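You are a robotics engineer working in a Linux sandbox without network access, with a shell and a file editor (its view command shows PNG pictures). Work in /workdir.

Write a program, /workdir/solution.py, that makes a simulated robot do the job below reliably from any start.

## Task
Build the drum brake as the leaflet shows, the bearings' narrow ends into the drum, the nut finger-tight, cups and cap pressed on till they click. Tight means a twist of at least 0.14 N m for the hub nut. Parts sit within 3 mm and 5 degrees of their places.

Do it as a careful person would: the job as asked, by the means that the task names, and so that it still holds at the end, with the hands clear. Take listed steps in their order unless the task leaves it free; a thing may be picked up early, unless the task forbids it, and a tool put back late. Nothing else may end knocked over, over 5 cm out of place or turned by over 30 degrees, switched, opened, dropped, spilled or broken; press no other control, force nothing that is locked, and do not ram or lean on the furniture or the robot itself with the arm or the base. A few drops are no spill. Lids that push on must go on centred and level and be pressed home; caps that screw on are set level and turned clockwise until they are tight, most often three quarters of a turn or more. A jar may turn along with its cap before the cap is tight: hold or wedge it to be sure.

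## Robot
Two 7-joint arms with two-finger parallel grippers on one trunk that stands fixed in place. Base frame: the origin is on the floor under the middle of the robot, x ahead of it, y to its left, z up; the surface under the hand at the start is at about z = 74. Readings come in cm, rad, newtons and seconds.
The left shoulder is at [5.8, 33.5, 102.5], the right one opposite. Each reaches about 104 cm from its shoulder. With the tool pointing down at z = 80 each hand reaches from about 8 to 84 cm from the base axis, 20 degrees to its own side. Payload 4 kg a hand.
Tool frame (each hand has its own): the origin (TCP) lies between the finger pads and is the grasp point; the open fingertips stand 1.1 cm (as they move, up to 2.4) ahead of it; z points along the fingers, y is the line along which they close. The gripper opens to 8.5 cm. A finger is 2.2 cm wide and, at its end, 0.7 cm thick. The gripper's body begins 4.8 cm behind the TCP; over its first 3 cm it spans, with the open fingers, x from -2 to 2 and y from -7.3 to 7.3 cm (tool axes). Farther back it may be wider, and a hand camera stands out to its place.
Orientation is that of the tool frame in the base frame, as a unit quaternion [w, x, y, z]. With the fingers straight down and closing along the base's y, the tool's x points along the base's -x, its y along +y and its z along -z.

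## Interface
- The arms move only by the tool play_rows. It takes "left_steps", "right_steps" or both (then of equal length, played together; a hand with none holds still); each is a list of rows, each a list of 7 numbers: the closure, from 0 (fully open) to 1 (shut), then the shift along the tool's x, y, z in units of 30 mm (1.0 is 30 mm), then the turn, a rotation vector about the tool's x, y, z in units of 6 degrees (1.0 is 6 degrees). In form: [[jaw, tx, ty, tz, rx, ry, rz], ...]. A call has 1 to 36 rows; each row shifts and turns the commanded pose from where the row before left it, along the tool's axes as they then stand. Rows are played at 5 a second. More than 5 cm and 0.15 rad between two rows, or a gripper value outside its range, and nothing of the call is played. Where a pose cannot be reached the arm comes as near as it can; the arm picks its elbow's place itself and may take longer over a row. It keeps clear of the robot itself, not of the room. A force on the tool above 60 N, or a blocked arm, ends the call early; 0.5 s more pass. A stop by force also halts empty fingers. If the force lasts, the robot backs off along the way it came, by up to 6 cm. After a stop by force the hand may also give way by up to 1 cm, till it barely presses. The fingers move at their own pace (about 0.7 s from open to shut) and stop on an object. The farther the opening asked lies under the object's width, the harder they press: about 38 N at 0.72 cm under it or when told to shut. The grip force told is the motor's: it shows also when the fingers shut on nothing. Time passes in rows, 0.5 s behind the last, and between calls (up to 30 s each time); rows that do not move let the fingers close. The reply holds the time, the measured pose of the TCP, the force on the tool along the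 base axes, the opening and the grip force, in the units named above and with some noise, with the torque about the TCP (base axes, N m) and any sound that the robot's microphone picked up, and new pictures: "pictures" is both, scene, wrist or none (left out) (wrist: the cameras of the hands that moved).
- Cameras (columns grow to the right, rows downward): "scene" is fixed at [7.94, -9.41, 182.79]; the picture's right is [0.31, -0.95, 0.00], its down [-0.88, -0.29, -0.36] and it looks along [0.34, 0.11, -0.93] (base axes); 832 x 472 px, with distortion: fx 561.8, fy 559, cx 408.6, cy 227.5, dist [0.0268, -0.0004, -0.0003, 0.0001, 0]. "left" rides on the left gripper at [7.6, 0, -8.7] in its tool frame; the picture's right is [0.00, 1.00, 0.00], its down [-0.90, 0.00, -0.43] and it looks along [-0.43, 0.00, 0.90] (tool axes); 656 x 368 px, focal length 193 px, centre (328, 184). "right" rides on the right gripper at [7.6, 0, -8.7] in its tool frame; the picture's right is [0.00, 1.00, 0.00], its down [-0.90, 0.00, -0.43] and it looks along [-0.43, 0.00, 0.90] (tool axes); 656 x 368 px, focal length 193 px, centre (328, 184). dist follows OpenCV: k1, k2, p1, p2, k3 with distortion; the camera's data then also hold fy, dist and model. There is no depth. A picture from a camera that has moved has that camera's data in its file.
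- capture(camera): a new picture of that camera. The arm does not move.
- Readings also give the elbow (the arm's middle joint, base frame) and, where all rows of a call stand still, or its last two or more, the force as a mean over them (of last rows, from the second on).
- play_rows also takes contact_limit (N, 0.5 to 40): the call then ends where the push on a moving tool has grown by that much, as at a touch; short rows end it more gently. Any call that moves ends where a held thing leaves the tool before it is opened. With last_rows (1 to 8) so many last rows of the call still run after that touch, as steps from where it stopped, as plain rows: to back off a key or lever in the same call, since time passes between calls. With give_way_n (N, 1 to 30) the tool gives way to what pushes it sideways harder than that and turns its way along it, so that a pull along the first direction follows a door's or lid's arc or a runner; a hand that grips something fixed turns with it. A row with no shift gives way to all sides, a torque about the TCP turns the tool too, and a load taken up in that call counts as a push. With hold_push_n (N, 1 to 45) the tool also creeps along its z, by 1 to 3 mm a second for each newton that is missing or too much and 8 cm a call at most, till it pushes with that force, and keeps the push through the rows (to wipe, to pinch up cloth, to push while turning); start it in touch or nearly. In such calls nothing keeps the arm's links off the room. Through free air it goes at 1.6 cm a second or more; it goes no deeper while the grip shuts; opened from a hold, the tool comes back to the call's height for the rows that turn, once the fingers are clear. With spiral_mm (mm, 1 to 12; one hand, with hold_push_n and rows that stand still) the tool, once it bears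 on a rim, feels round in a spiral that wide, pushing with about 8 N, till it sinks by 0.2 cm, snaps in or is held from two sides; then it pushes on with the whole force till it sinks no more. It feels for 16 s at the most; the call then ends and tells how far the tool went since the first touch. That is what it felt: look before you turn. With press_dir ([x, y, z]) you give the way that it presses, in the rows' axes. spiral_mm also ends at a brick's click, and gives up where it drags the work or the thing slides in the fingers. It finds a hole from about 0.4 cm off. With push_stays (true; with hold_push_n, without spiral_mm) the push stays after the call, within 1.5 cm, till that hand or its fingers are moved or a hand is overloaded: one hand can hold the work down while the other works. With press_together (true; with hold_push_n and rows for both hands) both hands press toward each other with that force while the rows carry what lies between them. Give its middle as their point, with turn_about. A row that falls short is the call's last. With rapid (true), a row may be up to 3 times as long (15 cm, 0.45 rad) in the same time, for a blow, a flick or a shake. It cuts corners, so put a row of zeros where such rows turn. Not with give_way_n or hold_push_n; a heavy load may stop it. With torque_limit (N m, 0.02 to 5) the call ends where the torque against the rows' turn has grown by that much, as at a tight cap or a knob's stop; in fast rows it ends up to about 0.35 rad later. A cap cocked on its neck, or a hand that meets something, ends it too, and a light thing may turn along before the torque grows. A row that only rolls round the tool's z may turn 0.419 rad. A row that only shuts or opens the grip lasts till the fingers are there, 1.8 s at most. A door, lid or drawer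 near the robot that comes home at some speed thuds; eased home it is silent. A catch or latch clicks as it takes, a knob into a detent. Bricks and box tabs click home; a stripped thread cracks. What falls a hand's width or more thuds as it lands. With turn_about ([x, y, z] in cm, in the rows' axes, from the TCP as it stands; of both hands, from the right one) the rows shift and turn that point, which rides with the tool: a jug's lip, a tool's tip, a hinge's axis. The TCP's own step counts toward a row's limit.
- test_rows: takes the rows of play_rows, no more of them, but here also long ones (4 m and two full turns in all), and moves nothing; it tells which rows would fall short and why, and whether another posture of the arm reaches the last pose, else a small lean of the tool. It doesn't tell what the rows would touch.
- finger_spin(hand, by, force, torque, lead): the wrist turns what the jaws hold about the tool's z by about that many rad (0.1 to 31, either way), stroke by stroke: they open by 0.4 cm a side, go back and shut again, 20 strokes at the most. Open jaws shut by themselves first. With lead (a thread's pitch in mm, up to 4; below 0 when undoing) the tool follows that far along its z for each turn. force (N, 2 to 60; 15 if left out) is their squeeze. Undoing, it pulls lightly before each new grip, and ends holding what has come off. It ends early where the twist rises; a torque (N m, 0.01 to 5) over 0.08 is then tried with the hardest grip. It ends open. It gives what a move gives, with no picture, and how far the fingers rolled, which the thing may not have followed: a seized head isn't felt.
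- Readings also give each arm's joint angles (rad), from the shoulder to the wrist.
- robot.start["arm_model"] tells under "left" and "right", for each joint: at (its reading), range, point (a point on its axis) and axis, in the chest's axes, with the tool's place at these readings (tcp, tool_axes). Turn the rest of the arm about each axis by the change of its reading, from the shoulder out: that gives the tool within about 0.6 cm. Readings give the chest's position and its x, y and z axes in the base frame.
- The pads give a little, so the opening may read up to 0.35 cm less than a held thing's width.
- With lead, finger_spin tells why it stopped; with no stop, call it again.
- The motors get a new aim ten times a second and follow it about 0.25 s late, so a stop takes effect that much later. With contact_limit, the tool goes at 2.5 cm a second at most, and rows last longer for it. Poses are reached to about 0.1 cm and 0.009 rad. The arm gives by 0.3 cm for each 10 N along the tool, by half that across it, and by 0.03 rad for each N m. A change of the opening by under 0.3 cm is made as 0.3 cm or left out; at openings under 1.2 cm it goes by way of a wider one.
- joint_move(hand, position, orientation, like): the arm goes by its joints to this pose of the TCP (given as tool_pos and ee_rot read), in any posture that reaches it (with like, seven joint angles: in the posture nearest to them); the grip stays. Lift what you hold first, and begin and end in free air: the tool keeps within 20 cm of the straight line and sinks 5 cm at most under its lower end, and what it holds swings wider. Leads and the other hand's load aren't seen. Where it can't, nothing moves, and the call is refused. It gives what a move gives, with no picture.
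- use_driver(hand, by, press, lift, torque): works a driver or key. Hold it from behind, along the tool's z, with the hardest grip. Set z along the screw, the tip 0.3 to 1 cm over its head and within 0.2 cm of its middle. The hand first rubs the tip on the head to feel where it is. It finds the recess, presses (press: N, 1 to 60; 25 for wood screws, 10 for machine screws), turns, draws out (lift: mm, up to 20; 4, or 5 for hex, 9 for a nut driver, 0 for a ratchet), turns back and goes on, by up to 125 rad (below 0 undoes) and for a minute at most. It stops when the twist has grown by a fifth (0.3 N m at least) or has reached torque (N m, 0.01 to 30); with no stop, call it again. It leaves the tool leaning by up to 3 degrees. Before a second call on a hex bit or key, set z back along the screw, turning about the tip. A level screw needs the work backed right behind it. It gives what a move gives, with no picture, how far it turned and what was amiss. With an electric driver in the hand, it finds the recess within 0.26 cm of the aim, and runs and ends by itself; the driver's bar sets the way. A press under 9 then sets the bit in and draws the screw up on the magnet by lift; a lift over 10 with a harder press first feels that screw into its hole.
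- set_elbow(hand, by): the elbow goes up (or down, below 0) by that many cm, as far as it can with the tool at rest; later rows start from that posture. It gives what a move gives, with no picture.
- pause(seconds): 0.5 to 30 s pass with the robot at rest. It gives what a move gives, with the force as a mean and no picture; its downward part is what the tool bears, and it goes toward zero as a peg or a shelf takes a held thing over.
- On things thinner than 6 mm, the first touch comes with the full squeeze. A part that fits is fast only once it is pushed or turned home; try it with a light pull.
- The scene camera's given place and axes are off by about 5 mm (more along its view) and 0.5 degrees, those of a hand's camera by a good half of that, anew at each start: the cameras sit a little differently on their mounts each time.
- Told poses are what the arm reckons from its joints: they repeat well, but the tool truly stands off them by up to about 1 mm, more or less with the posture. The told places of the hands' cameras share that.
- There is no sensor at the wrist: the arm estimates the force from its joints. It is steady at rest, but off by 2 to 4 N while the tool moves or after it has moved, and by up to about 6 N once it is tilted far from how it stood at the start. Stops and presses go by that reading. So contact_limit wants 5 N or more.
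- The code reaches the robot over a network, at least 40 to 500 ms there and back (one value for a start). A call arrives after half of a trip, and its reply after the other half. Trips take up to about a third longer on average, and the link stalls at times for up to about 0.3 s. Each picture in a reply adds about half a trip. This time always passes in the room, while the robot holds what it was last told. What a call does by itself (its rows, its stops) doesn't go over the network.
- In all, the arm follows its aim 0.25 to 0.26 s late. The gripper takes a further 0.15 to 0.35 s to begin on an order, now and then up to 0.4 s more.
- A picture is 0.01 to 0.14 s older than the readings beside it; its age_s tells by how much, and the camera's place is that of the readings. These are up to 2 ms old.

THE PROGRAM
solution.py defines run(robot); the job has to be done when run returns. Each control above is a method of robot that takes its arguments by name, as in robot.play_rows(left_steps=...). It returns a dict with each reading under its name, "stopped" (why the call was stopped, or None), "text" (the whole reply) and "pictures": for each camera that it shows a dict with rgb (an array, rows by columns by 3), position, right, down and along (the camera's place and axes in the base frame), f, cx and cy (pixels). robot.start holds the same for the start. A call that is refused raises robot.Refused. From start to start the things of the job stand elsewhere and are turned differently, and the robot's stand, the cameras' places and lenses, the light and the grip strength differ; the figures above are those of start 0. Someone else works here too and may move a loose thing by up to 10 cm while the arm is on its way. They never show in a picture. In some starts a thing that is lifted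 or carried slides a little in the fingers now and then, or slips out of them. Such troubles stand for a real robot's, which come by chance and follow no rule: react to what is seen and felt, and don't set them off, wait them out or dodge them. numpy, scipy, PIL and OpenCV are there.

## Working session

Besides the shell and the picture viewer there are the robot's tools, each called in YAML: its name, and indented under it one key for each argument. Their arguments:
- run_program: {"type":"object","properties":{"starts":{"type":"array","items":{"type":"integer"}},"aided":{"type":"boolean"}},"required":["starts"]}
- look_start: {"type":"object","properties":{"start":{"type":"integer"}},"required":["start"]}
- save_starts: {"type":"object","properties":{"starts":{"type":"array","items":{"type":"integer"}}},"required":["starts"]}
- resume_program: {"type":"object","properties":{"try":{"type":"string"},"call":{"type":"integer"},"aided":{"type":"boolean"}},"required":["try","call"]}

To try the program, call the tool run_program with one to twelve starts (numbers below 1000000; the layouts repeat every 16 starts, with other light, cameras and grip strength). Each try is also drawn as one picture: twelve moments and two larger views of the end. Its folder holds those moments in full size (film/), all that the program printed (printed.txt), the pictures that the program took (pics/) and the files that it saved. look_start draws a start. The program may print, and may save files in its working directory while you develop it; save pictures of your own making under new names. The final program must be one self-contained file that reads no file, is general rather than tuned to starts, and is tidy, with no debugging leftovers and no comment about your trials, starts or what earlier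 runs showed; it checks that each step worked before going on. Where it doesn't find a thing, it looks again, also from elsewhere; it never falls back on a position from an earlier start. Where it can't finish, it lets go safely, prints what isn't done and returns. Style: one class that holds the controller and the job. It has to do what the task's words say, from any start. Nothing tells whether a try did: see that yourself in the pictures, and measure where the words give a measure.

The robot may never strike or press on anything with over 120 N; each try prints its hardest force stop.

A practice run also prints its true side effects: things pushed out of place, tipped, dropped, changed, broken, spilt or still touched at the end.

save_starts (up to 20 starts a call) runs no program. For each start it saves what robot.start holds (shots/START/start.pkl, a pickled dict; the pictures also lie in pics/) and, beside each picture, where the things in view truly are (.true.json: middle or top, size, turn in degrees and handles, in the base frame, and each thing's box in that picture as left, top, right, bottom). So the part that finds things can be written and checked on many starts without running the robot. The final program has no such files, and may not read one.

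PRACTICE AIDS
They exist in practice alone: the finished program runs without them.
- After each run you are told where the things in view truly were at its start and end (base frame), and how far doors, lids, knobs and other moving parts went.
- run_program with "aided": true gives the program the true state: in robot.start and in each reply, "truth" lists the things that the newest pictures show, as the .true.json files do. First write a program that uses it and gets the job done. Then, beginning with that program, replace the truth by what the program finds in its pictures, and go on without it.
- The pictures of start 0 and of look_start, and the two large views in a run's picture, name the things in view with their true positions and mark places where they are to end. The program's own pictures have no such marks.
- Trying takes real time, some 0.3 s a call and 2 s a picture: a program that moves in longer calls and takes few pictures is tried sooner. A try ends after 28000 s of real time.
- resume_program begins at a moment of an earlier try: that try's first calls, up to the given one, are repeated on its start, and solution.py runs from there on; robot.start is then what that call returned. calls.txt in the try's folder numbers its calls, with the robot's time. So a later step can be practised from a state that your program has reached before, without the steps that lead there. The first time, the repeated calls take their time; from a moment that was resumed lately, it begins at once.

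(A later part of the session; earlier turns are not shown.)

```bash
cd /workdir && ls -la . src runs && cat src/a_core.py
```

```text
.:
total 236
drwxr-xr-x  8 agent agent  4096 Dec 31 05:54 .
drwxr-xr-x 22 root  root   4096 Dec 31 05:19 ..
-rw-r--r--  1 agent agent  9238 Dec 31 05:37 dims.py
-rw-r--r--  1 agent agent 25634 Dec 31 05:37 dimsX.pkl
-rw-r--r--  1 agent agent 25634 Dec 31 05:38 dimsX2.pkl
-rw-r--r--  1 agent agent 25634 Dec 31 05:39 dimsX_cam.pkl
-rw-r--r--  1 agent agent 25634 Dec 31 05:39 dimsX_tool.pkl
-rw-r--r--  1 agent agent  1786 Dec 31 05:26 ex1.py
-rw-r--r--  1 agent agent  2380 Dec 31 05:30 ex2.py
-rw-r--r--  1 agent agent  8908 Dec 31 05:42 ex3.py
-rw-r--r--  1 agent agent  1979 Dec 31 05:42 ex3b.py
-rw-r--r--  1 agent agent  1788 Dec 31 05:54 ex4.py
-rw-r--r--  1 agent agent  1748 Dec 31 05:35 geo.py
drwxr-xr-x  2 agent agent  4096 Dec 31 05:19 pics
drwxr-xr-x  9 agent agent  4096 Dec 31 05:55 runs
drwxr-xr-x 18 agent agent  4096 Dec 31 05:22 shots
-rwxr-xr-x  1 agent agent   244 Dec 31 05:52 show.sh
-rw-r--r--  1 agent agent 30056 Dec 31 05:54 solution.py
drwxr-xr-x  2 agent agent  4096 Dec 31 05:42 src
drwxr-xr-x  3 agent agent  4096 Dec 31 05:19 start0
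-rw-r--r--  1 agent agent   911 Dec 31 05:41 t1.py
drwxr-xr-x  2 agent agent  4096 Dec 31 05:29 v
-rw-r--r--  1 agent agent  2469 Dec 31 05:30 xlib.py

runs:
total 36
drwxr-xr-x 9 agent agent 4096 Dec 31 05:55 .
drwxr-xr-x 8 agent agent 4096 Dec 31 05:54 ..
drwxr-xr-x 4 agent agent 4096 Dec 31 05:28 002_start0
drwxr-xr-x 4 agent agent 4096 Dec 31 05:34 003_start0
drwxr-xr-x 4 agent agent 4096 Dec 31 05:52 004_start0
drwxr-xr-x 4 agent agent 4096 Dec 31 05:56 005_start0
drwxr-xr-x 4 agent agent 4096 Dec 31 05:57 005_start1
drwxr-xr-x 4 agent agent 4096 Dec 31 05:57 005_start2
drwxr-xr-x 4 agent agent 4096 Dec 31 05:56 005_start3

src:
total 32
drwxr-xr-x 2 agent agent  4096 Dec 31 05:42 .
drwxr-xr-x 8 agent agent  4096 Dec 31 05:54 ..
-rw-r--r-- 1 agent agent 14875 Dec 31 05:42 a_core.py
-rw-r--r-- 1 agent agent  4485 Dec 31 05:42 b_parts.py
"""Builds the drum brake of the leaflet with two arms.

Lengths are in cm, forces in N and angles in degrees. A pose is a 4 x 4 matrix.
Parts are found by fitting the edges of simple solid models to the hand cameras' pictures.
"""
from collections import namedtuple

import cv2
import numpy as np
from scipy import ndimage
from scipy.spatial import cKDTree
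from scipy.spatial.transform import Rotation


# ---------------------------------------------------------------- poses

def shift(x=0.0, y=0.0, z=0.0):
    pose = np.eye(4)
    pose[:3, 3] = x, y, z
    return pose


def turn(axis, degrees):
    pose = np.eye(4)
    pose[:3, :3] = Rotation.from_euler(axis, degrees, degrees=True).as_matrix()
    return pose


def nudge(vector):
    """The pose that shifts by vector[:3] and turns by the rotation vector vector[3:] (rad)."""
    pose = shift(*vector[:3])
    pose[:3, :3] = cv2.Rodrigues(np.array(vector[3:], float))[0]
    return pose


def inverse(pose):
    result = np.eye(4)
    result[:3, :3] = pose[:3, :3].T
    result[:3, 3] = -pose[:3, 3] @ pose[:3, :3]
    return result


def apply(pose, points):
    return np.asarray(points, float) @ pose[:3, :3].T + pose[:3, 3]


def rotvec(pose):
    return Rotation.from_matrix(pose[:3, :3]).as_rotvec()


def yaw_of(pose):
    """The turn about the vertical, read from the y axis, so that it serves for tools and parts alike."""
    return np.degrees(np.arctan2(-pose[0, 1], pose[1, 1]))


def tilt_of(pose):
    return np.degrees(np.arccos(np.clip(pose[2, 2], -1, 1)))


def wrap(angle, period=360.0):
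    return (angle + period / 2) % period - period / 2


# ---------------------------------------------------------------- solid models

# An outline that is turned about z by +-span degrees (round) or drawn along z over span (not round).
Solid = namedtuple("Solid", "round outline span pose")
# A picture with its edge directions (grain), the camera's pose and the solids that stand in its sight.
View = namedtuple("View", "image grain tool camera focal centre screens")


def lathe(outline, pose=np.eye(4), arc=180.0):
    return Solid(True, np.array(outline, float), arc, pose)


def tube(radius, low, high, bore=0.0, pose=np.eye(4), arc=180.0):
    return lathe([(bore, low), (radius, low), (radius, high), (bore, high)], pose, arc)


def prism(outline, low, high, pose=np.eye(4)):
    return Solid(False, np.array(outline, float), (low, high), pose)


def block(half_x, half_y, low, high, pose=np.eye(4)):
    return prism([(-half_x, -half_y), (half_x, -half_y), (half_x, half_y), (-half_x, half_y)], low, high, pose)


def arc_points(radius, first, last, count):
    angles = np.radians(np.linspace(first, last, count))
    return radius * np.column_stack([np.cos(angles), np.sin(angles)])


def placed(pose, solids):
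    return [solid._replace(pose=pose @ solid.pose) for solid in solids]


def bounds(solid):
    low, high = solid.outline.min(0), solid.outline.max(0)
    if not solid.round:
        return np.array([*low, solid.span[0]]), np.array([*high, solid.span[1]])
    back = min(low[0] * np.cos(np.radians(solid.span)), high[0] * np.cos(np.radians(solid.span)))
    return np.array([back, -high[0], low[1]]), np.array([high[0], high[0], high[1]])


def inside(solid, points):
    """Which of the points, given in the solid's own frame, lie in it."""
    x, y, z = np.moveaxis(points, -1, 0)
    if solid.round:
        a, b = np.hypot(x, y), z
        within = x >= a * np.cos(np.radians(solid.span)) - 1e-9
    else:
        a, b = x, y
        within = (z > solid.span[0]) & (z < solid.span[1])
    odd = np.zeros(a.shape, bool)
    for (a0, b0), (a1, b1) in zip(solid.outline, np.roll(solid.outline, 1, 0)):
        if b0 != b1:
            odd ^= ((b0 > b) != (b1 > b)) & (a < a0 + (b - b0) * (a1 - a0) / (b1 - b0))
    return odd & within


def hidden(points, eye, solids):
    """Which of the points have one of the solids between them and the eye."""
    result = np.zeros(len(points), bool)
    for solid in solids:
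        back = inverse(solid.pose)
        start = apply(back, points)
        way = apply(back, eye) - start
        length = np.linalg.norm(way, axis=1)
        way = way / length[:, None] + 1e-12
        ends = (np.array(bounds(solid))[:, None] - start) / way
        near, far = np.maximum(ends.min(0).max(1), 0.03), np.minimum(ends.max(0).min(1), length)
        rays = np.flatnonzero((far > near) & ~result)
        if len(rays):
            steps = int(np.clip((far - near)[rays].max() / 0.15, 6, 40))
            depth = near[rays, None] + (far - near)[rays, None] * np.linspace(0.002, 0.998, steps)
            result[rays] = inside(solid, start[rays, None] + depth[..., None] * way[rays, None]).any(1)
    return result


def solid_edges(solid, eye, spacing):
    """Points and tangents along a solid's sharp edges and along its outline as seen from the eye."""
    pieces = []

    def line(start, end):
        start, end = np.array(start), np.array(end)
        length = np.linalg.norm(end - start)
        count = max(1, int(length / spacing + 0.37))
        share = (np.arange(count)[:, None] + 0.5) / count
        pieces.append(np.hstack([start + share * (end - start), np.tile((end - start) / length, (count, 1))]))

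    corners, following = solid.outline, np.roll(solid.outline, -1, 0)
    heading = np.degrees(np.arctan2(*(following - corners).T))
    sharp = np.abs(wrap(heading - np.roll(heading, 1))) > 20
    if solid.round:
        eye = apply(inverse(solid.pose), eye)
        arc = np.radians(solid.span)
        for (r, z), (r1, z1), is_sharp in zip(corners, following, sharp):
            if r > 0 and is_sharp:
                count = max(12, int(2 * arc * r / spacing))
                angles = arc * (2 * (np.arange(count) + 0.5) / count - 1)
                c, s = np.cos(angles), np.sin(angles)
                pieces.append(np.column_stack([r * c, r * s, z + 0 * c, -s, c, 0 * c]))
            sides = [-arc, arc] if solid.span < 180 else []
            if z1 > z and r + r1 > 0:
                graze = (r + (r1 - r) * (eye[2] - z) / (z1 - z)) / (np.hypot(eye[0], eye[1]) + 1e-9)
                if abs(graze) < 1:
                    sides += [wrap(np.arctan2(eye[1], eye[0]) + k * np.arccos(graze), 2 * np.pi) for k in (-1, 1)]
            for angle in sides:
                if abs(angle) <= arc:
                    c, s = 1.001 * np.cos(angle), 1.001 * np.sin(angle)
                    line((r * c, r * s, z), (r1 * c, r1 * s, z1))
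    else:
        for corner, after, is_sharp in zip(corners, following, sharp):
            for z in solid.span:
                line((*corner, z), (*after, z))
            if is_sharp:
                line((*corner, solid.span[0]), (*corner, solid.span[1]))
    both = np.vstack(pieces)
    return np.hstack([apply(solid.pose, both[:, :3]), both[:, 3:] @ solid.pose[:3, :3].T])


def model_edges(solids, eye, spacing):
    return np.vstack([solid_edges(solid, eye, spacing) for solid in solids])


def tip_reach(gap):
    """How far the fingertips stand ahead of the TCP at this opening."""
    return np.sqrt(5.75 ** 2 - (gap / 2 - 0.57) ** 2) - 3.3


def gripper_solids(gap, margin):
    """The fingers, their links and the palm in the tool's frame, grown by the margin."""
    y, z, m = gap / 2, tip_reach(gap), margin
    side_on = np.array([[0, 0, 1, 0], [1, 0, 0, 0], [0, 1, 0, 0], [0, 0, 0, 1.0]])
    shapes = [
        (1.1, [(y - m, z + m), (y + 0.75 + m, z + m), (y + 1.3 + m, z - 3.8), (y - m, z - 3.8)]),
        (1.4, [(y - m, z - 3.4 + m), (y + 1.3 + m, z - 3.4 + m), (y + 3.2 + m, z - 4.6),
               (6.8 + m, -7.3), (6.8, -9.0), (y - m, z - 5.7)]),
        (1.95, [(y + 0.1 - m, z - 3.8 + m), (y + 1.4 + m, z - 3.8 + m), (y + 1.4 + m, z - 5.0),
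                (2.0 + m, -8.2), (0.7 - m, -7.4)])]
    solids = [prism(outline, -half - m, half + m, turn("z", angle) @ side_on)
              for half, outline in shapes for angle in (0, 180)]
    return solids + [block(3.0, 1.5, -9.0, -6.3 + m), tube(3.8, -12.0, -7.0 + m)]


# ---------------------------------------------------------------- fitting models to pictures

def project(view, points):
    """The pixels of points that are given in the camera's frame."""
    return view.centre + view.focal * points[..., :2] / np.maximum(points[..., 2:], 0.5)


def sample(image, pixels):
    """The image's values at an array (rows, columns, 2) of pixel places."""
    return cv2.remap(image, pixels.astype(np.float32), None, cv2.INTER_CUBIC, borderMode=cv2.BORDER_REPLICATE)


def edge_pixels(view, pose, edges):
    """Where the edge points lie in the picture, and their unit normals there."""
    seen = inverse(view.camera) @ pose
    pixels = project(view, apply(seen, edges[:, :3]))
    along = project(view, apply(seen, edges[:, :3] + 0.01 * edges[:, 3:])) - pixels
    return pixels, along[:, ::-1] * (1, -1) / (np.linalg.norm(along, axis=1, keepdims=True) + 1e-9)


def in_sight(view, solids, pose, points):
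    seen = apply(inverse(view.camera) @ pose, points)
    pixels = project(view, seen)
    ok = (seen[:, 2] > 2) & np.all((pixels > 4) & (pixels < np.array(view.image.shape[1::-1]) - 5), 1)
    ok[ok] = ~hidden(apply(pose, points[ok]), view.camera[:3, 3], placed(pose, solids) + view.screens)
    return ok


def find_edges(view, pixels, normals, reach):
    """The offset along each normal of the nearest clear edge within reach, and that edge's strength."""
    offsets = np.arange(-reach - 1.0, reach + 1.01, 0.5)
    places = pixels[:, None] + offsets[None, :, None] * normals[:, None]
    along = (normals[:, ::-1] * (1, -1))[:, None]
    profile = sum(sample(view.image, places + k * along) for k in (-0.8, 0, 0.8)) / 3
    slope = np.linalg.norm(profile[:, 2:] - profile[:, :-2], axis=2)
    before, here, after = slope[:, :-2], slope[:, 1:-1], slope[:, 2:]
    offsets = offsets[2:-2]
    merit = ((here >= before) & (here > after)) * here / (here + 20) * np.exp(-0.7 * (offsets / reach) ** 2)
    pick = np.arange(len(pixels)), merit.argmax(1)
    bend = np.minimum(before[pick] - 2 * here[pick] + after[pick], -1e-6)
    fine = np.clip(0.25 * (before[pick] - after[pick]) / bend, -0.25, 0.25)
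    return offsets[pick[1]] + fine, here[pick] * (merit[pick] > 0)


def crowded(pixels, normals):
    """Which edge points have another edge running so close beside them that the two blur into one."""
    first, second = cKDTree(pixels).query_pairs(2.2, output_type="ndarray").T
    apart = pixels[second] - pixels[first]
    beside = np.minimum(*(np.abs((apart * normals[k]).sum(1)) for k in (first, second))) > 0.45
    beside &= np.abs((normals[first] * normals[second]).sum(1)) > 0.93
    result = np.zeros(len(pixels), bool)
    result[first[beside]] = result[second[beside]] = True
    return result


def grain_of(image):
    """For each pixel, the direction of its edge as a doubled angle, with a length from 0 (flat) to 1."""
    gx, gy = (cv2.Scharr(image, cv2.CV_32F, k, 1 - k) / 32 for k in (1, 0))
    xx, yy, xy = (gx * gx).sum(2), (gy * gy).sum(2), (gx * gy).sum(2)
    return np.dstack([xx - yy, 2 * xy]) / (xx + yy + 30)[..., None]


def visible_edges(view, solids, pose, pixels_apart=2.0):
    eye = apply(inverse(pose), view.camera[:3, 3])
    edges = model_edges(solids, eye, pixels_apart * np.linalg.norm(eye) / view.focal)
    return edges[in_sight(view, solids, pose, edges[:, :3])]


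def agreement(view, pixels, normals):
    """How well the picture's edges run along the model's, for each row of pixel places."""
    doubled = np.column_stack([normals[:, 0] ** 2 - normals[:, 1] ** 2, 2 * normals[:, 0] * normals[:, 1]])
    return (sample(view.grain, pixels) * doubled).sum(2).sum(1) / (len(normals) + 10)


def support(view, solids, pose):
    """How well the picture bears out the model at this pose: about 0 by chance, 1 at best."""
    edges = visible_edges(view, solids, pose)
    if len(edges) == 0:
        return 0.0
    pixels, normals = edge_pixels(view, pose, edges)
    return float(agreement(view, pixels[None], normals)[0])


def sweep(view, solids, poses, radius, step):
    """Tries the poses at level shifts up to the radius; gives the best support and its pose."""
    line = step * np.arange(-int(radius / step), int(radius / step) + 1)
    shifts = np.array([(x, y, 0) for x in line for y in line if np.hypot(x, y) <= radius])
    best = 0.0, poses[0]
    for pose in poses:
        edges = visible_edges(view, solids, pose)
        edges = edges[::1 + len(edges) // 400]
        if len(edges):
            points = apply(inverse(view.camera), apply(pose, edges[:, :3]) + shifts[:, None])
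            scores = agreement(view, project(view, points), edge_pixels(view, pose, edges)[1])
            if scores.max() > best[0]:
                best = float(scores.max()), shift(*shifts[scores.argmax()]) @ pose
    return best


def fit(sights, spread, reaches=(3.0, 2.0, 1.5, 1.5)):
    """Finds the parameters, expected within their spread of zero, that lay the models' edges on the pictures'.

    Each sight is a view, a model and a function that gives the model's pose from the parameters.
    """
    values = np.zeros(len(spread))
    prior = 1 / np.square(spread)
    for reach in reaches:
        slopes, offsets, weights = [], [], []
        for view, solids, pose_of in sights:
            pose = pose_of(values)
            edges = visible_edges(view, solids, pose)
            if len(edges) == 0:
                continue
            pixels, normals = edge_pixels(view, pose, edges)
            offset, strength = find_edges(view, pixels, normals, reach)
            moved = [project(view, apply(inverse(view.camera) @ pose_of(values + step), edges[:, :3]))
                     for step in 1e-5 * np.eye(len(values))]
            slopes.append(((moved - pixels) * normals).sum(2).T / 1e-5)
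            offsets.append(offset)
            weights.append(strength ** 2 / (strength ** 2 + 64) * np.where(crowded(pixels, normals), 0.1, 1))
        if not slopes:
            break
        slopes, offsets, weights = np.vstack(slopes), np.concatenate(offsets), np.concatenate(weights)
        change = np.zeros(len(values))
        for scale in np.geomspace(1.5 * reach, 0.7, 6):
            trust = weights / (1 + ((offsets - slopes @ change) / scale) ** 2) ** 2
            change = np.linalg.solve(slopes.T @ (slopes * trust[:, None]) + np.diag(prior),
                                     slopes.T @ (trust * offsets) - prior * values)
        values = values + change
    return values


def refine(views, solids, pose, spread, reaches=(3.0, 2.0, 1.5, 1.5)):
    """The model's pose in the views; spread holds the expected shifts (cm) and turns (degrees) in its frame."""
    spread = np.maximum([*spread[:3], *np.radians(spread[3:])], 1e-5)
    return pose @ nudge(fit([(view, solids, lambda v: pose @ nudge(v)) for view in views], spread, reaches))
```

```bash
cd /workdir && cat src/b_parts.py && cat ex3.py && cat ex3b.py
```

```text
# ---------------------------------------------------------------- the brake and its parts

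ALONG_X = np.array([[0, 0, 1, 0], [1, 0, 0, 0], [0, 1, 0, 0], [0, 0, 0, 1.0]])
ALONG_Y = turn("x", 90)
DOWN = turn("y", 180)

# The plate's frame has its origin in the middle of its top face and x toward the cylinder's socket.
PLATE_HEIGHT = 5.0
SPINDLE_TOP = 9.2
PIN_Y, PIN_TOP = 7.0, 3.45
PEG_X, PEG_Y, PEG_TOP = 4.05, 5.67, 2.8
SOCKET_X = 6.41
WEB_TOP = 1.65
DRUM_SEAT = 0.3

PLATE = [
    tube(10.2, -0.3, 0),
    lathe([(0, 0), (1.79, 0), (1.79, 1.2), (1.24, 1.2), (1.24, 2.75), (0.845, 3.5), (0.845, 7.2), (0.795, 7.22),
           (0.795, 8.98), (0.62, SPINDLE_TOP), (0, SPINDLE_TOP)]),
    prism([(-2.66, 0), (2.66, 0), (2.66, 2.13), (2.27, 2.55), (-2.27, 2.55), (-2.66, 2.13)], -7.36, -5.34, ALONG_X),
    *(tube(0.15, 0, PIN_TOP, pose=shift(0, side * PIN_Y)) for side in (-1, 1)),
    *(block(0.155, 2.0, 0, 0.5, shift(SOCKET_X + side * 1.355)) for side in (-1, 1)),
    *(block(1.2, 0.155, 0, 0.5, shift(SOCKET_X, side * 1.855)) for side in (-1, 1))]

CYLINDER = [
    block(0.9, 1.5, 0, 0.6),
    lathe([(0, -2.66), (0.64, -2.66), (1.06, -2.16), (1.06, -1.77), (1.135, -1.77), (1.135, 1.77), (1.06, 1.77),
           (1.06, 2.16), (0.64, 2.66), (0, 2.66)], shift(z=1.71) @ ALONG_Y),
    tube(0.37, 2.6, 3.11),
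    tube(0.17, 3.11, 3.55)]

SHOE = placed(shift(0, -PIN_Y) @ turn("z", 90), [
    tube(8.46, 0, 3.0, 8.2, arc=63.9),
    tube(8.85, 0.1, 2.9, 8.46, arc=56.0),
    prism(np.vstack([arc_points(8.2, -70.6, 70.6, 25), arc_points(5.58, 60.8, -60.8, 19)]), 1.35, WEB_TOP),
    tube(0.24, WEB_TOP - 0.02, WEB_TOP, pose=shift(PIN_Y)),
    *(tube(0.2, WEB_TOP, PEG_TOP, pose=shift(PEG_Y, side * PEG_X)) for side in (-1, 1))])

EYES = [solid for side in (-1, 1) for solid in (
    tube(0.685, 0.15, 0.53, 0.305, shift(0, side * PEG_Y)), block(0.27, 0.65, 0.15, 0.53, shift(0, side * 4.37)))]
STRUT = EYES + [block(0.39, 3.73, 0.1, 1.07), tube(0.72, -0.24, 0.24, pose=shift(z=0.81) @ ALONG_Y)]
RETURN_SPRING = EYES + [tube(0.56, -3.75, 3.75, pose=shift(z=0.6) @ ALONG_Y)]

DRUM = [
    lathe([(9.1, 0), (9.63, 0), (9.63, 4.29), (2.79, 4.29), (2.79, 5.84), (2.35, 5.84), (2.35, 6.67), (2.11, 6.67),
           (2.05, 5.29), (1.5, 5.28), (1.32, 5.28), (1.32, 2.0)]),
    *(lathe([(0, 4.29), (0.57, 4.29), (0.57, 6.31), (0.51, 6.46), (0, 6.46)], turn("z", angle) @ shift(5.2))
      for angle in (45, 135, 225, 315))]

SPRING = [tube(0.63, 0, 1.02, 0.43)]
CUP = [tube(0.905, 0, 0.76, 0.21)]
LARGE_BEARING = [lathe([(1.284, 0), (2.2, 0), (1.89, 1.34), (1.284, 1.34)])]
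SMALL_BEARING = [lathe([(0.876, 0), (1.52, 0), (1.89, 1.13), (0.876, 1.13)])]
WASHER = [tube(1.81, 0, 0.28, 0.856)]
NUT = [prism(arc_points(1.395, 0, 300, 6), 0, 1.29), tube(0.81, 1.27, 1.29)]
CAP = [lathe([(0, 0), (2.75, 0), (2.75, 3.39), (2.6, 3.645), (0, 3.8)])]

# period: the turn after which the part looks the same (0 if round). grip: the point midway between the
# fingertips, in the part's frame. across: the tool's yaw in that frame. width: what the fingers then span.
Kind = namedtuple("Kind", "solids period grip across width")
KINDS = {
    "wheel cylinder": Kind(CYLINDER, 180, (0, 0, 0.9), 0, 5.3),
    "shoe": Kind(SHOE, 360, (0, 1.5, 1.85), 0, 0.72),
    "hold-down spring": Kind(SPRING, 0, (0, 0, 0.25), 0, 1.3),
    "spring cup": Kind(CUP, 0, (0, 0, 0.15), 0, 1.8),
    "strut": Kind(STRUT, 180, (0, 3.3, 0.3), 90, 0.8),
    "return spring": Kind(RETURN_SPRING, 180, (0, 3.6, 0.25), 90, 1.15),
    "large bearing": Kind(LARGE_BEARING, 0, (0, 0, 0.15), 0, 4.45),
    "drum": Kind(DRUM, 90, (0, 0, 4.5), 0, 5.6),
    "small bearing": Kind(SMALL_BEARING, 0, (0, 0, 0.5), 0, 3.9),
    "washer": Kind(WASHER, 0, (0, 0, -0.1), 0, 3.5),
    "nut": Kind(NUT, 60, (0, 0, 0.3), 0, 2.4),
    "cap": Kind(CAP, 0, (0, 0, 1.6), 0, 5.5),
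}


def pad_solids(gap):
    """The two finger pads in the tool's frame."""
    tip = tip_reach(gap)
    outline = [(-1.1, tip - 3.75), (1.1, tip - 3.75), (1.1, tip - 0.2), (0.9, tip), (-0.9, tip), (-1.1, tip - 0.2)]
    return [prism(outline, gap / 2, gap / 2 + 0.72, turn("z", angle) @ ALONG_Y) for angle in (0, 180)]


def grasp_of(kind):
    """The tool's pose in the frame of the part that it holds."""
    return shift(*kind.grip) @ shift(z=tip_reach(kind.width)) @ turn("z", kind.across) @ DOWN


def upright(x, y, z, yaw):
    """The pose of a tool that points down. At yaw 0 its camera is on the robot's side."""
    return shift(x, y, z) @ turn("z", yaw) @ DOWN

import pickle
np.set_printoptions(precision=3,suppress=True,linewidth=170)
SIDE={'left':1,'right':-1}
TN={'wheel cylinder':'wheel cylinder','shoe':'lined shoe','hold-down spring':'hold-down spring','spring cup':'spring cup','strut':'adjuster strut','return spring':'return spring','large bearing':'large bearing','drum':'hub drum','small bearing':'small bearing','washer':'thrust washer','nut':'hub nut','cap':'grease cap'}
def six(T): return np.r_[T[:3,3],np.degrees(rotvec(T))]
STD=('time_s','left_','right_','chest','left joints','right joints')
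class B:
    def __init__(s,robot):
        s.robot=robot;s.state=dict(robot.start);s.aim={h:s.pose(h) for h in SIDE};s.n={h:1 for h in SIDE};s.gap={h:8.5 for h in SIDE};s.mount={};s.log=[];s.built=[];s.held=None
        for h in SIDE:
            c=robot.start['pictures'][h];T=shift(*c['position']);T[:3,:3]=Rotation.from_matrix(np.array([c['right'],c['down'],c['along']]).T).as_matrix()
            s.mount[h]=inverse(s.pose(h))@T
        s.truth=robot.start['truth'];s.truth0=s.truth
    def pose(s,h):
        q=s.state[h+'_ee_rot'];T=shift(*s.state[h+'_tool_pos']);T[:3,:3]=Rotation.from_quat([*q[1:],q[0]]).as_matrix();return T
    def take(s,h,r,reset=False):
        s.state.update(r)
        ex=[l for l in r['text'].split('\n') if not l.startswith(STD)]
        if r['stopped'] or ex: print('   >>',r['stopped'],ex,[k for k in r if not k.startswith(STD) and k not in('stopped','text','truth','pictures')])
        if r['stopped'] or reset: s.aim[h]=s.pose(h);s.n[h]=1
        return r
    def move(s,h,*ways,step=4.5,free=True,still=0,**k):
        rows=[];a=s.aim[h];j=float(np.clip(1-s.gap[h]/8.5,0,1))
        for w in ways:
            st=step
            if isinstance(w,tuple): w,st=w
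            d=w[:3,3]-a[:3,3];rv=rotvec(inverse(a)@w);n=int(max(1,np.ceil(np.linalg.norm(d)/st),np.ceil(np.linalg.norm(rv)/.145)))
            for i in range(n): rows.append([j,*map(float,(a@nudge([0,0,0,*rv*i/n]))[:3,:3].T@d/n/3),*map(float,np.degrees(rv)/n/6)])
            a=w
        rows+=[[j,0,0,0,0,0,0]]*still;s.aim[h]=a
        for i in range(0,len(rows),36):
            r=s.take(h,s.robot.play_rows(**{h+'_steps':rows[i:i+36]},**k),'hold_push_n' in k)
            if r['stopped']: return r
        if free:
            e=inverse(s.aim[h])@s.pose(h);v=np.r_[e[:3,3],rotvec(e)]
            if np.linalg.norm(v[:3])>.25 or np.linalg.norm(v[3:])>.02: print('   off aim',six(e));s.n[h]=0
            if ways: s.aim[h]=s.aim[h]@nudge(v/(s.n[h]+1));s.n[h]=min(s.n[h]+1,3)
        return r
    def grip(s,h,g):
        s.gap[h]=g;s.move(h,still=1,free=False);s.move(h,still=1,free=False);return s.state[h+'_finger_gap']
    def look(s,h,label,screens=()):
        r=s.move(h,still=1,free=False,pictures='wrist');c=r['pictures'][h];T=s.pose(h);s.truth=r['truth']
        im=cv2.GaussianBlur(c['rgb'].astype(np.float32),(0,0),.5)
        s.log.append(dict(label=label,hand=h,tool=T,mount=s.mount[h],gap=s.state[h+'_finger_gap'],truth=r['truth'],pos=c['position']));pickle.dump(s.log,open('log.pkl','wb'))
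        return View(im,grain_of(im),T,T@s.mount[h],c['f'],np.array([c['cx']-.5,c['cy']-.5]),placed(T,gripper_solids(s.state[h+'_finger_gap'],.08))+list(screens))
    def st(s,h,t):
        print('  ',t,'F',s.state[h+'_wrist_force'],'M',s.state[h+'_moment'],'gap',s.state[h+'_finger_gap'],s.state[h+'_grip_force'],'part-seat',six(inverse(s.seat)@s.pose(h)@s.held) if s.held is not None else '','t',s.state['time_s'])
    def tru(s,name,near,T=None):
        L=[t for t in (T or s.truth) if t['name']==TN[name]]
        if not L: return None,None
        t=min(L,key=lambda t:np.linalg.norm(np.array(t['centre'][:2])-near[:2]))
        P=shift(*t['centre'][:2],t['foot_top_z'][0])@turn('z',t['yaw']+(-90 if name=='shoe' else 90 if name!='nut' else 90))
        if name=='shoe': P=P@shift(0,1.21)
        return P,t
    def travel(s,h,goal,top):
        a=s.aim[h];y0=wrap(yaw_of(a)-100*SIDE[h]);y1=wrap(yaw_of(goal)-100*SIDE[h]);z=max(top,a[2,3],goal[2,3])
        W=[upright(*(a[:2,3]*(1-u)+goal[:2,3]*u),z,y0*(1-u)+y1*u+100*SIDE[h]) for u in(0,.5,1)]
        s.move(h,*W,goal)
    def calibrate(s,h,plate):
        V=[]
        for yaw,z in((0,13),(60,18),(120,13),(180,13),(90,13)):
            s.travel(h,plate@upright(0,0,z,yaw*SIDE[h]),0);V.append(s.look(h,'cal'))
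        m=s.mount[h];pads=pad_solids(8.51)
        sc,P=max((sweep(V[0]._replace(screens=[]),pads,[shift(z=z)@V[0].tool for z in np.arange(-.9,1,.15)],1.0,.06),),key=lambda t:t[0])
        m=inverse(P)@V[0].camera
        V=[v._replace(camera=v.tool@m) for v in V]
        sc2,plate=sweep(V[0],PLATE,[plate@turn('z',a) for a in range(-20,21,2)],1,.1)
        sights=[]
        for i,v in enumerate(V):
            sights.append((v,PLATE,lambda x,v=v,i=i:v.camera@inverse(v.camera@nudge(x[:6]))@shift(*x[10+3*i:13+3*i])@plate@nudge([*x[6:9],0,0,x[9]])))
            sights.append((v._replace(screens=[]),pads,lambda x,v=v:v.camera@inverse(v.camera@nudge(x[:6]))@v.tool))
        x=fit(sights,[.3]*3+[.01]*3+[.5,.5,.5,.05]+[.03]*3*len(V),(4,3,2,1.5,1.5))
        s.mount[h]=m@nudge(x[:6]);plate=plate@nudge([*x[6:9],0,0,x[9]])
        print('cal',h,sc,sc2,six(s.mount[h]),six(plate),x[10:]);return plate
    def pick(s,h,name,near,yaw=None):
        k=KINDS[name];print('PICK',name,h);P,_=s.tru(name,np.array(near),s.truth0)
        s.gap[h]=min(8.5,k.width+1.6)
        for it in range(3):
            if yaw is not None: P=P@turn('z',-wrap(yaw_of(P)-yaw)+(wrap(yaw_of(P)-yaw,k.period) if k.period else 0))
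            G=P@grasp_of(k)
            s.travel(h,shift(z=4)@G,94);v=s.look(h,'pre '+name);P2,_=s.tru(name,P[:3,3])
            if np.linalg.norm(P2[:3,3]-P[:3,3])<.3: break
            P=P2
        Q=refine([v],k.solids,P,(.2,.2,0.03,0,0,2 if k.period else 0));print('   seen-truth',six(inverse(P)@Q),'sup',support(v,k.solids,Q))
        G=Q@grasp_of(k);s.move(h,shift(z=3)@G,shift(z=1)@G,(G,.3),contact_limit=10)
        v2=s.look(h,'down '+name);Q2=refine([v2],k.solids,Q,(.2,.2,0.03,0,0,2 if k.period else 0));print('   down-seen',six(inverse(Q)@Q2),'sup',support(v2,k.solids,Q2))
        g=s.grip(h,max(0,k.width-1));s.seat=Q;s.held=inverse(s.pose(h))@Q2;s.st(h,'gripped')
        s.move(h,(shift(z=1.5)@s.aim[h],.5));v3=s.look(h,'lifted '+name)
        Q3=refine([v3],k.solids,v3.tool@s.held,(.2,.2,0.03,1,1,2 if k.period else 0));print('   lifted change',six(inverse(v3.tool@s.held)@Q3),'sup',support(v3,k.solids,Q3),s.tru(name,Q3[:3,3])[1]);s.held=inverse(v3.tool)@Q3;s.st(h,'lifted')
    def hover(s,h,name,seat,entry,err=(0,0)):
        k=KINDS[name];pl=s.plate[h];s.seat=pl@seat
        goal=lambda z:shift(z=z)@s.seat@inverse(s.held)
        up=entry-seat[2,3]+.6
        s.travel(h,goal(up),goal(SPINDLE_TOP+1.5-seat[2,3])[2,3]);s.move(h,goal(up))
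        v=s.look(h,'hover '+name)
        Q=refine([v._replace(screens=v.screens+placed(pl,PLATE+s.built))],k.solids,v.tool@s.held,(.2,.2,0.03,1,1,2 if k.period else 0));print('   hover change',six(inverse(v.tool@s.held)@Q),'sup',support(v,k.solids,Q),s.tru(name,Q[:3,3])[1]);s.held=inverse(v.tool)@Q
        v=v._replace(screens=v.screens+placed(Q,k.solids)+placed(pl,s.built))
        if name!='drum':
            p2=refine([v],PLATE,pl,(.06,.06,.04,0,0,.1));print('   plate change',six(inverse(pl)@p2),'sup',support(v,PLATE,p2));s.seat=p2@seat
        s.goal=lambda z:shift(*err,z)@s.seat@inverse(s.held)
        s.move(h,s.goal(up-.2));s.st(h,'aligned');return up-.6
    def place(s,h,name,seat,entry,stop=-.25,err=(0,0),spiral=True):
        k=KINDS[name];e=s.hover(h,name,seat,entry,err)
        r=s.move(h,(s.goal(e-.4),.1),(s.goal(min(e-.45,stop+.6)),.3),(s.goal(stop),.1),contact_limit=7,free=False);s.st(h,'lowered')
        z=(inverse(s.seat)@s.pose(h)@s.held)[2,3]
        if z>max(stop,0)+.25 and spiral:
            s.look(h,'stuck '+name);print('   truth',s.tru(name,s.seat[:3,3])[1])
            s.move(h,still=5,free=False,hold_push_n=8,spiral_mm=3);s.st(h,'spiral')
        s.look(h,'in '+name);print('   truth',s.tru(name,s.seat[:3,3])[1])
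    def release(s,h,name,seat):
        k=KINDS[name];s.grip(h,k.width+.7);s.held=None;s.st(h,'open')
        s.move(h,(shift(z=1)@s.aim[h],.5),shift(z=3)@s.aim[h]);s.check(h,name,seat)
    def check(s,h,name,seat):
        k=KINDS[name];pl=s.plate[h]
        v=s.look(h,'after '+name,placed(pl,PLATE+s.built));Q=refine([v],k.solids,pl@seat,(.1,.1,.3,2,2,3 if k.period else 0))
        print('   RESULT',six(inverse(pl@seat)@Q),'sup',support(v,k.solids,Q),'seat',(pl@seat)[:3,3],s.tru(name,Q[:3,3])[1])
    def add(s,name,seat): s.built+=placed(seat,KINDS[name].solids)
    def park(s,h): s.gap[h]=8.5;s.travel(h,upright(36,38*SIDE[h],102,45*SIDE[h]),96)
    def do(s,h,name,near,seat,entry,yaw=None,**k):
        s.pick(h,name,near,yaw);s.place(h,name,seat,entry,**k);s.release(h,name,seat);s.add(name,seat);s.move(h,shift(z=93-s.aim[h][2,3])@s.aim[h])
def run(robot):
    s=B(robot);s.plate={};L,R='left','right'
    s.park(R);s.plate[L]=s.calibrate(L,shift(54,3,79));s.park(L);s.plate[R]=s.calibrate(R,s.plate[L])
    s.do(R,'wheel cylinder',(0,0),shift(SOCKET_X)@turn('z',180),.5,yaw=-160);s.park(R)
    s.do(L,'shoe',(54,18),shift(0,PIN_Y),3.0)
    s.do(L,'shoe',(52,31),shift(0,-PIN_Y)@turn('z',180),3.0)
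    s.do(L,'hold-down spring',(40,8),shift(0,-PIN_Y,WEB_TOP)@turn('z',90),PIN_TOP,yaw=0)
    s.do(L,'hold-down spring',(34,7),shift(0,PIN_Y,WEB_TOP)@turn('z',90),PIN_TOP,yaw=60)
    for near,sd in(((43,-2),-1),((40,-15),1)):
        seat=shift(0,sd*PIN_Y,WEB_TOP+1.05)@turn('z',90)
        s.pick(L,'spring cup',near,10);s.place(L,'spring cup',seat,PIN_TOP)
        for f in(15,30):
            s.move(L,still=8,free=False,hold_push_n=f);s.st(L,f'push {f}')
        s.move(L,shift(z=.8)@s.aim[L],free=False);s.st(L,'eased')
        s.release(L,'spring cup',seat);s.add('spring cup',seat)
    s.do(L,'strut',(0,0),shift(PEG_X,0,WEB_TOP-.1),PEG_TOP,yaw=0)
    s.do(L,'return spring',(0,0),shift(-PEG_X,0,WEB_TOP-.1),PEG_TOP,yaw=0,stop=.45);s.park(L)
    s.do(R,'large bearing',(0,0),shift(z=1.2),SPINDLE_TOP,yaw=-20)
    s.do(R,'drum',(0,0),shift(z=DRUM_SEAT),SPINDLE_TOP,yaw=0)
    s.do(R,'small bearing',(0,0),shift(z=5.7),SPINDLE_TOP,yaw=0,spiral=False)
    s.do(R,'washer',(0,0),shift(z=6.9),SPINDLE_TOP,yaw=-27,spiral=False)
    seat=shift(z=7.2);s.pick(R,'nut',(0,0),0);s.place(R,'nut',seat,SPINDLE_TOP,spiral=False)
    for i in range(4):
        r=s.take(R,robot.finger_spin(hand=R,by=31,force=15,torque=.3,lead=1.5),True);s.st(R,'spun');s.look(R,'spun');print(s.tru('nut',np.zeros(3))[1])
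        if r['stopped'] or 'twist' in r['text']: break
    s.release(R,'nut',seat)
    seat=shift(z=6.15);s.pick(R,'cap',(0,0),-90);s.place(R,'cap',seat@turn('z',-90),SPINDLE_TOP,spiral=False)
    for f in(15,30,45):
        s.move(R,still=8,free=False,hold_push_n=f);s.st(R,f'push {f}')
    s.release(R,'cap',seat);s.park(R)
```

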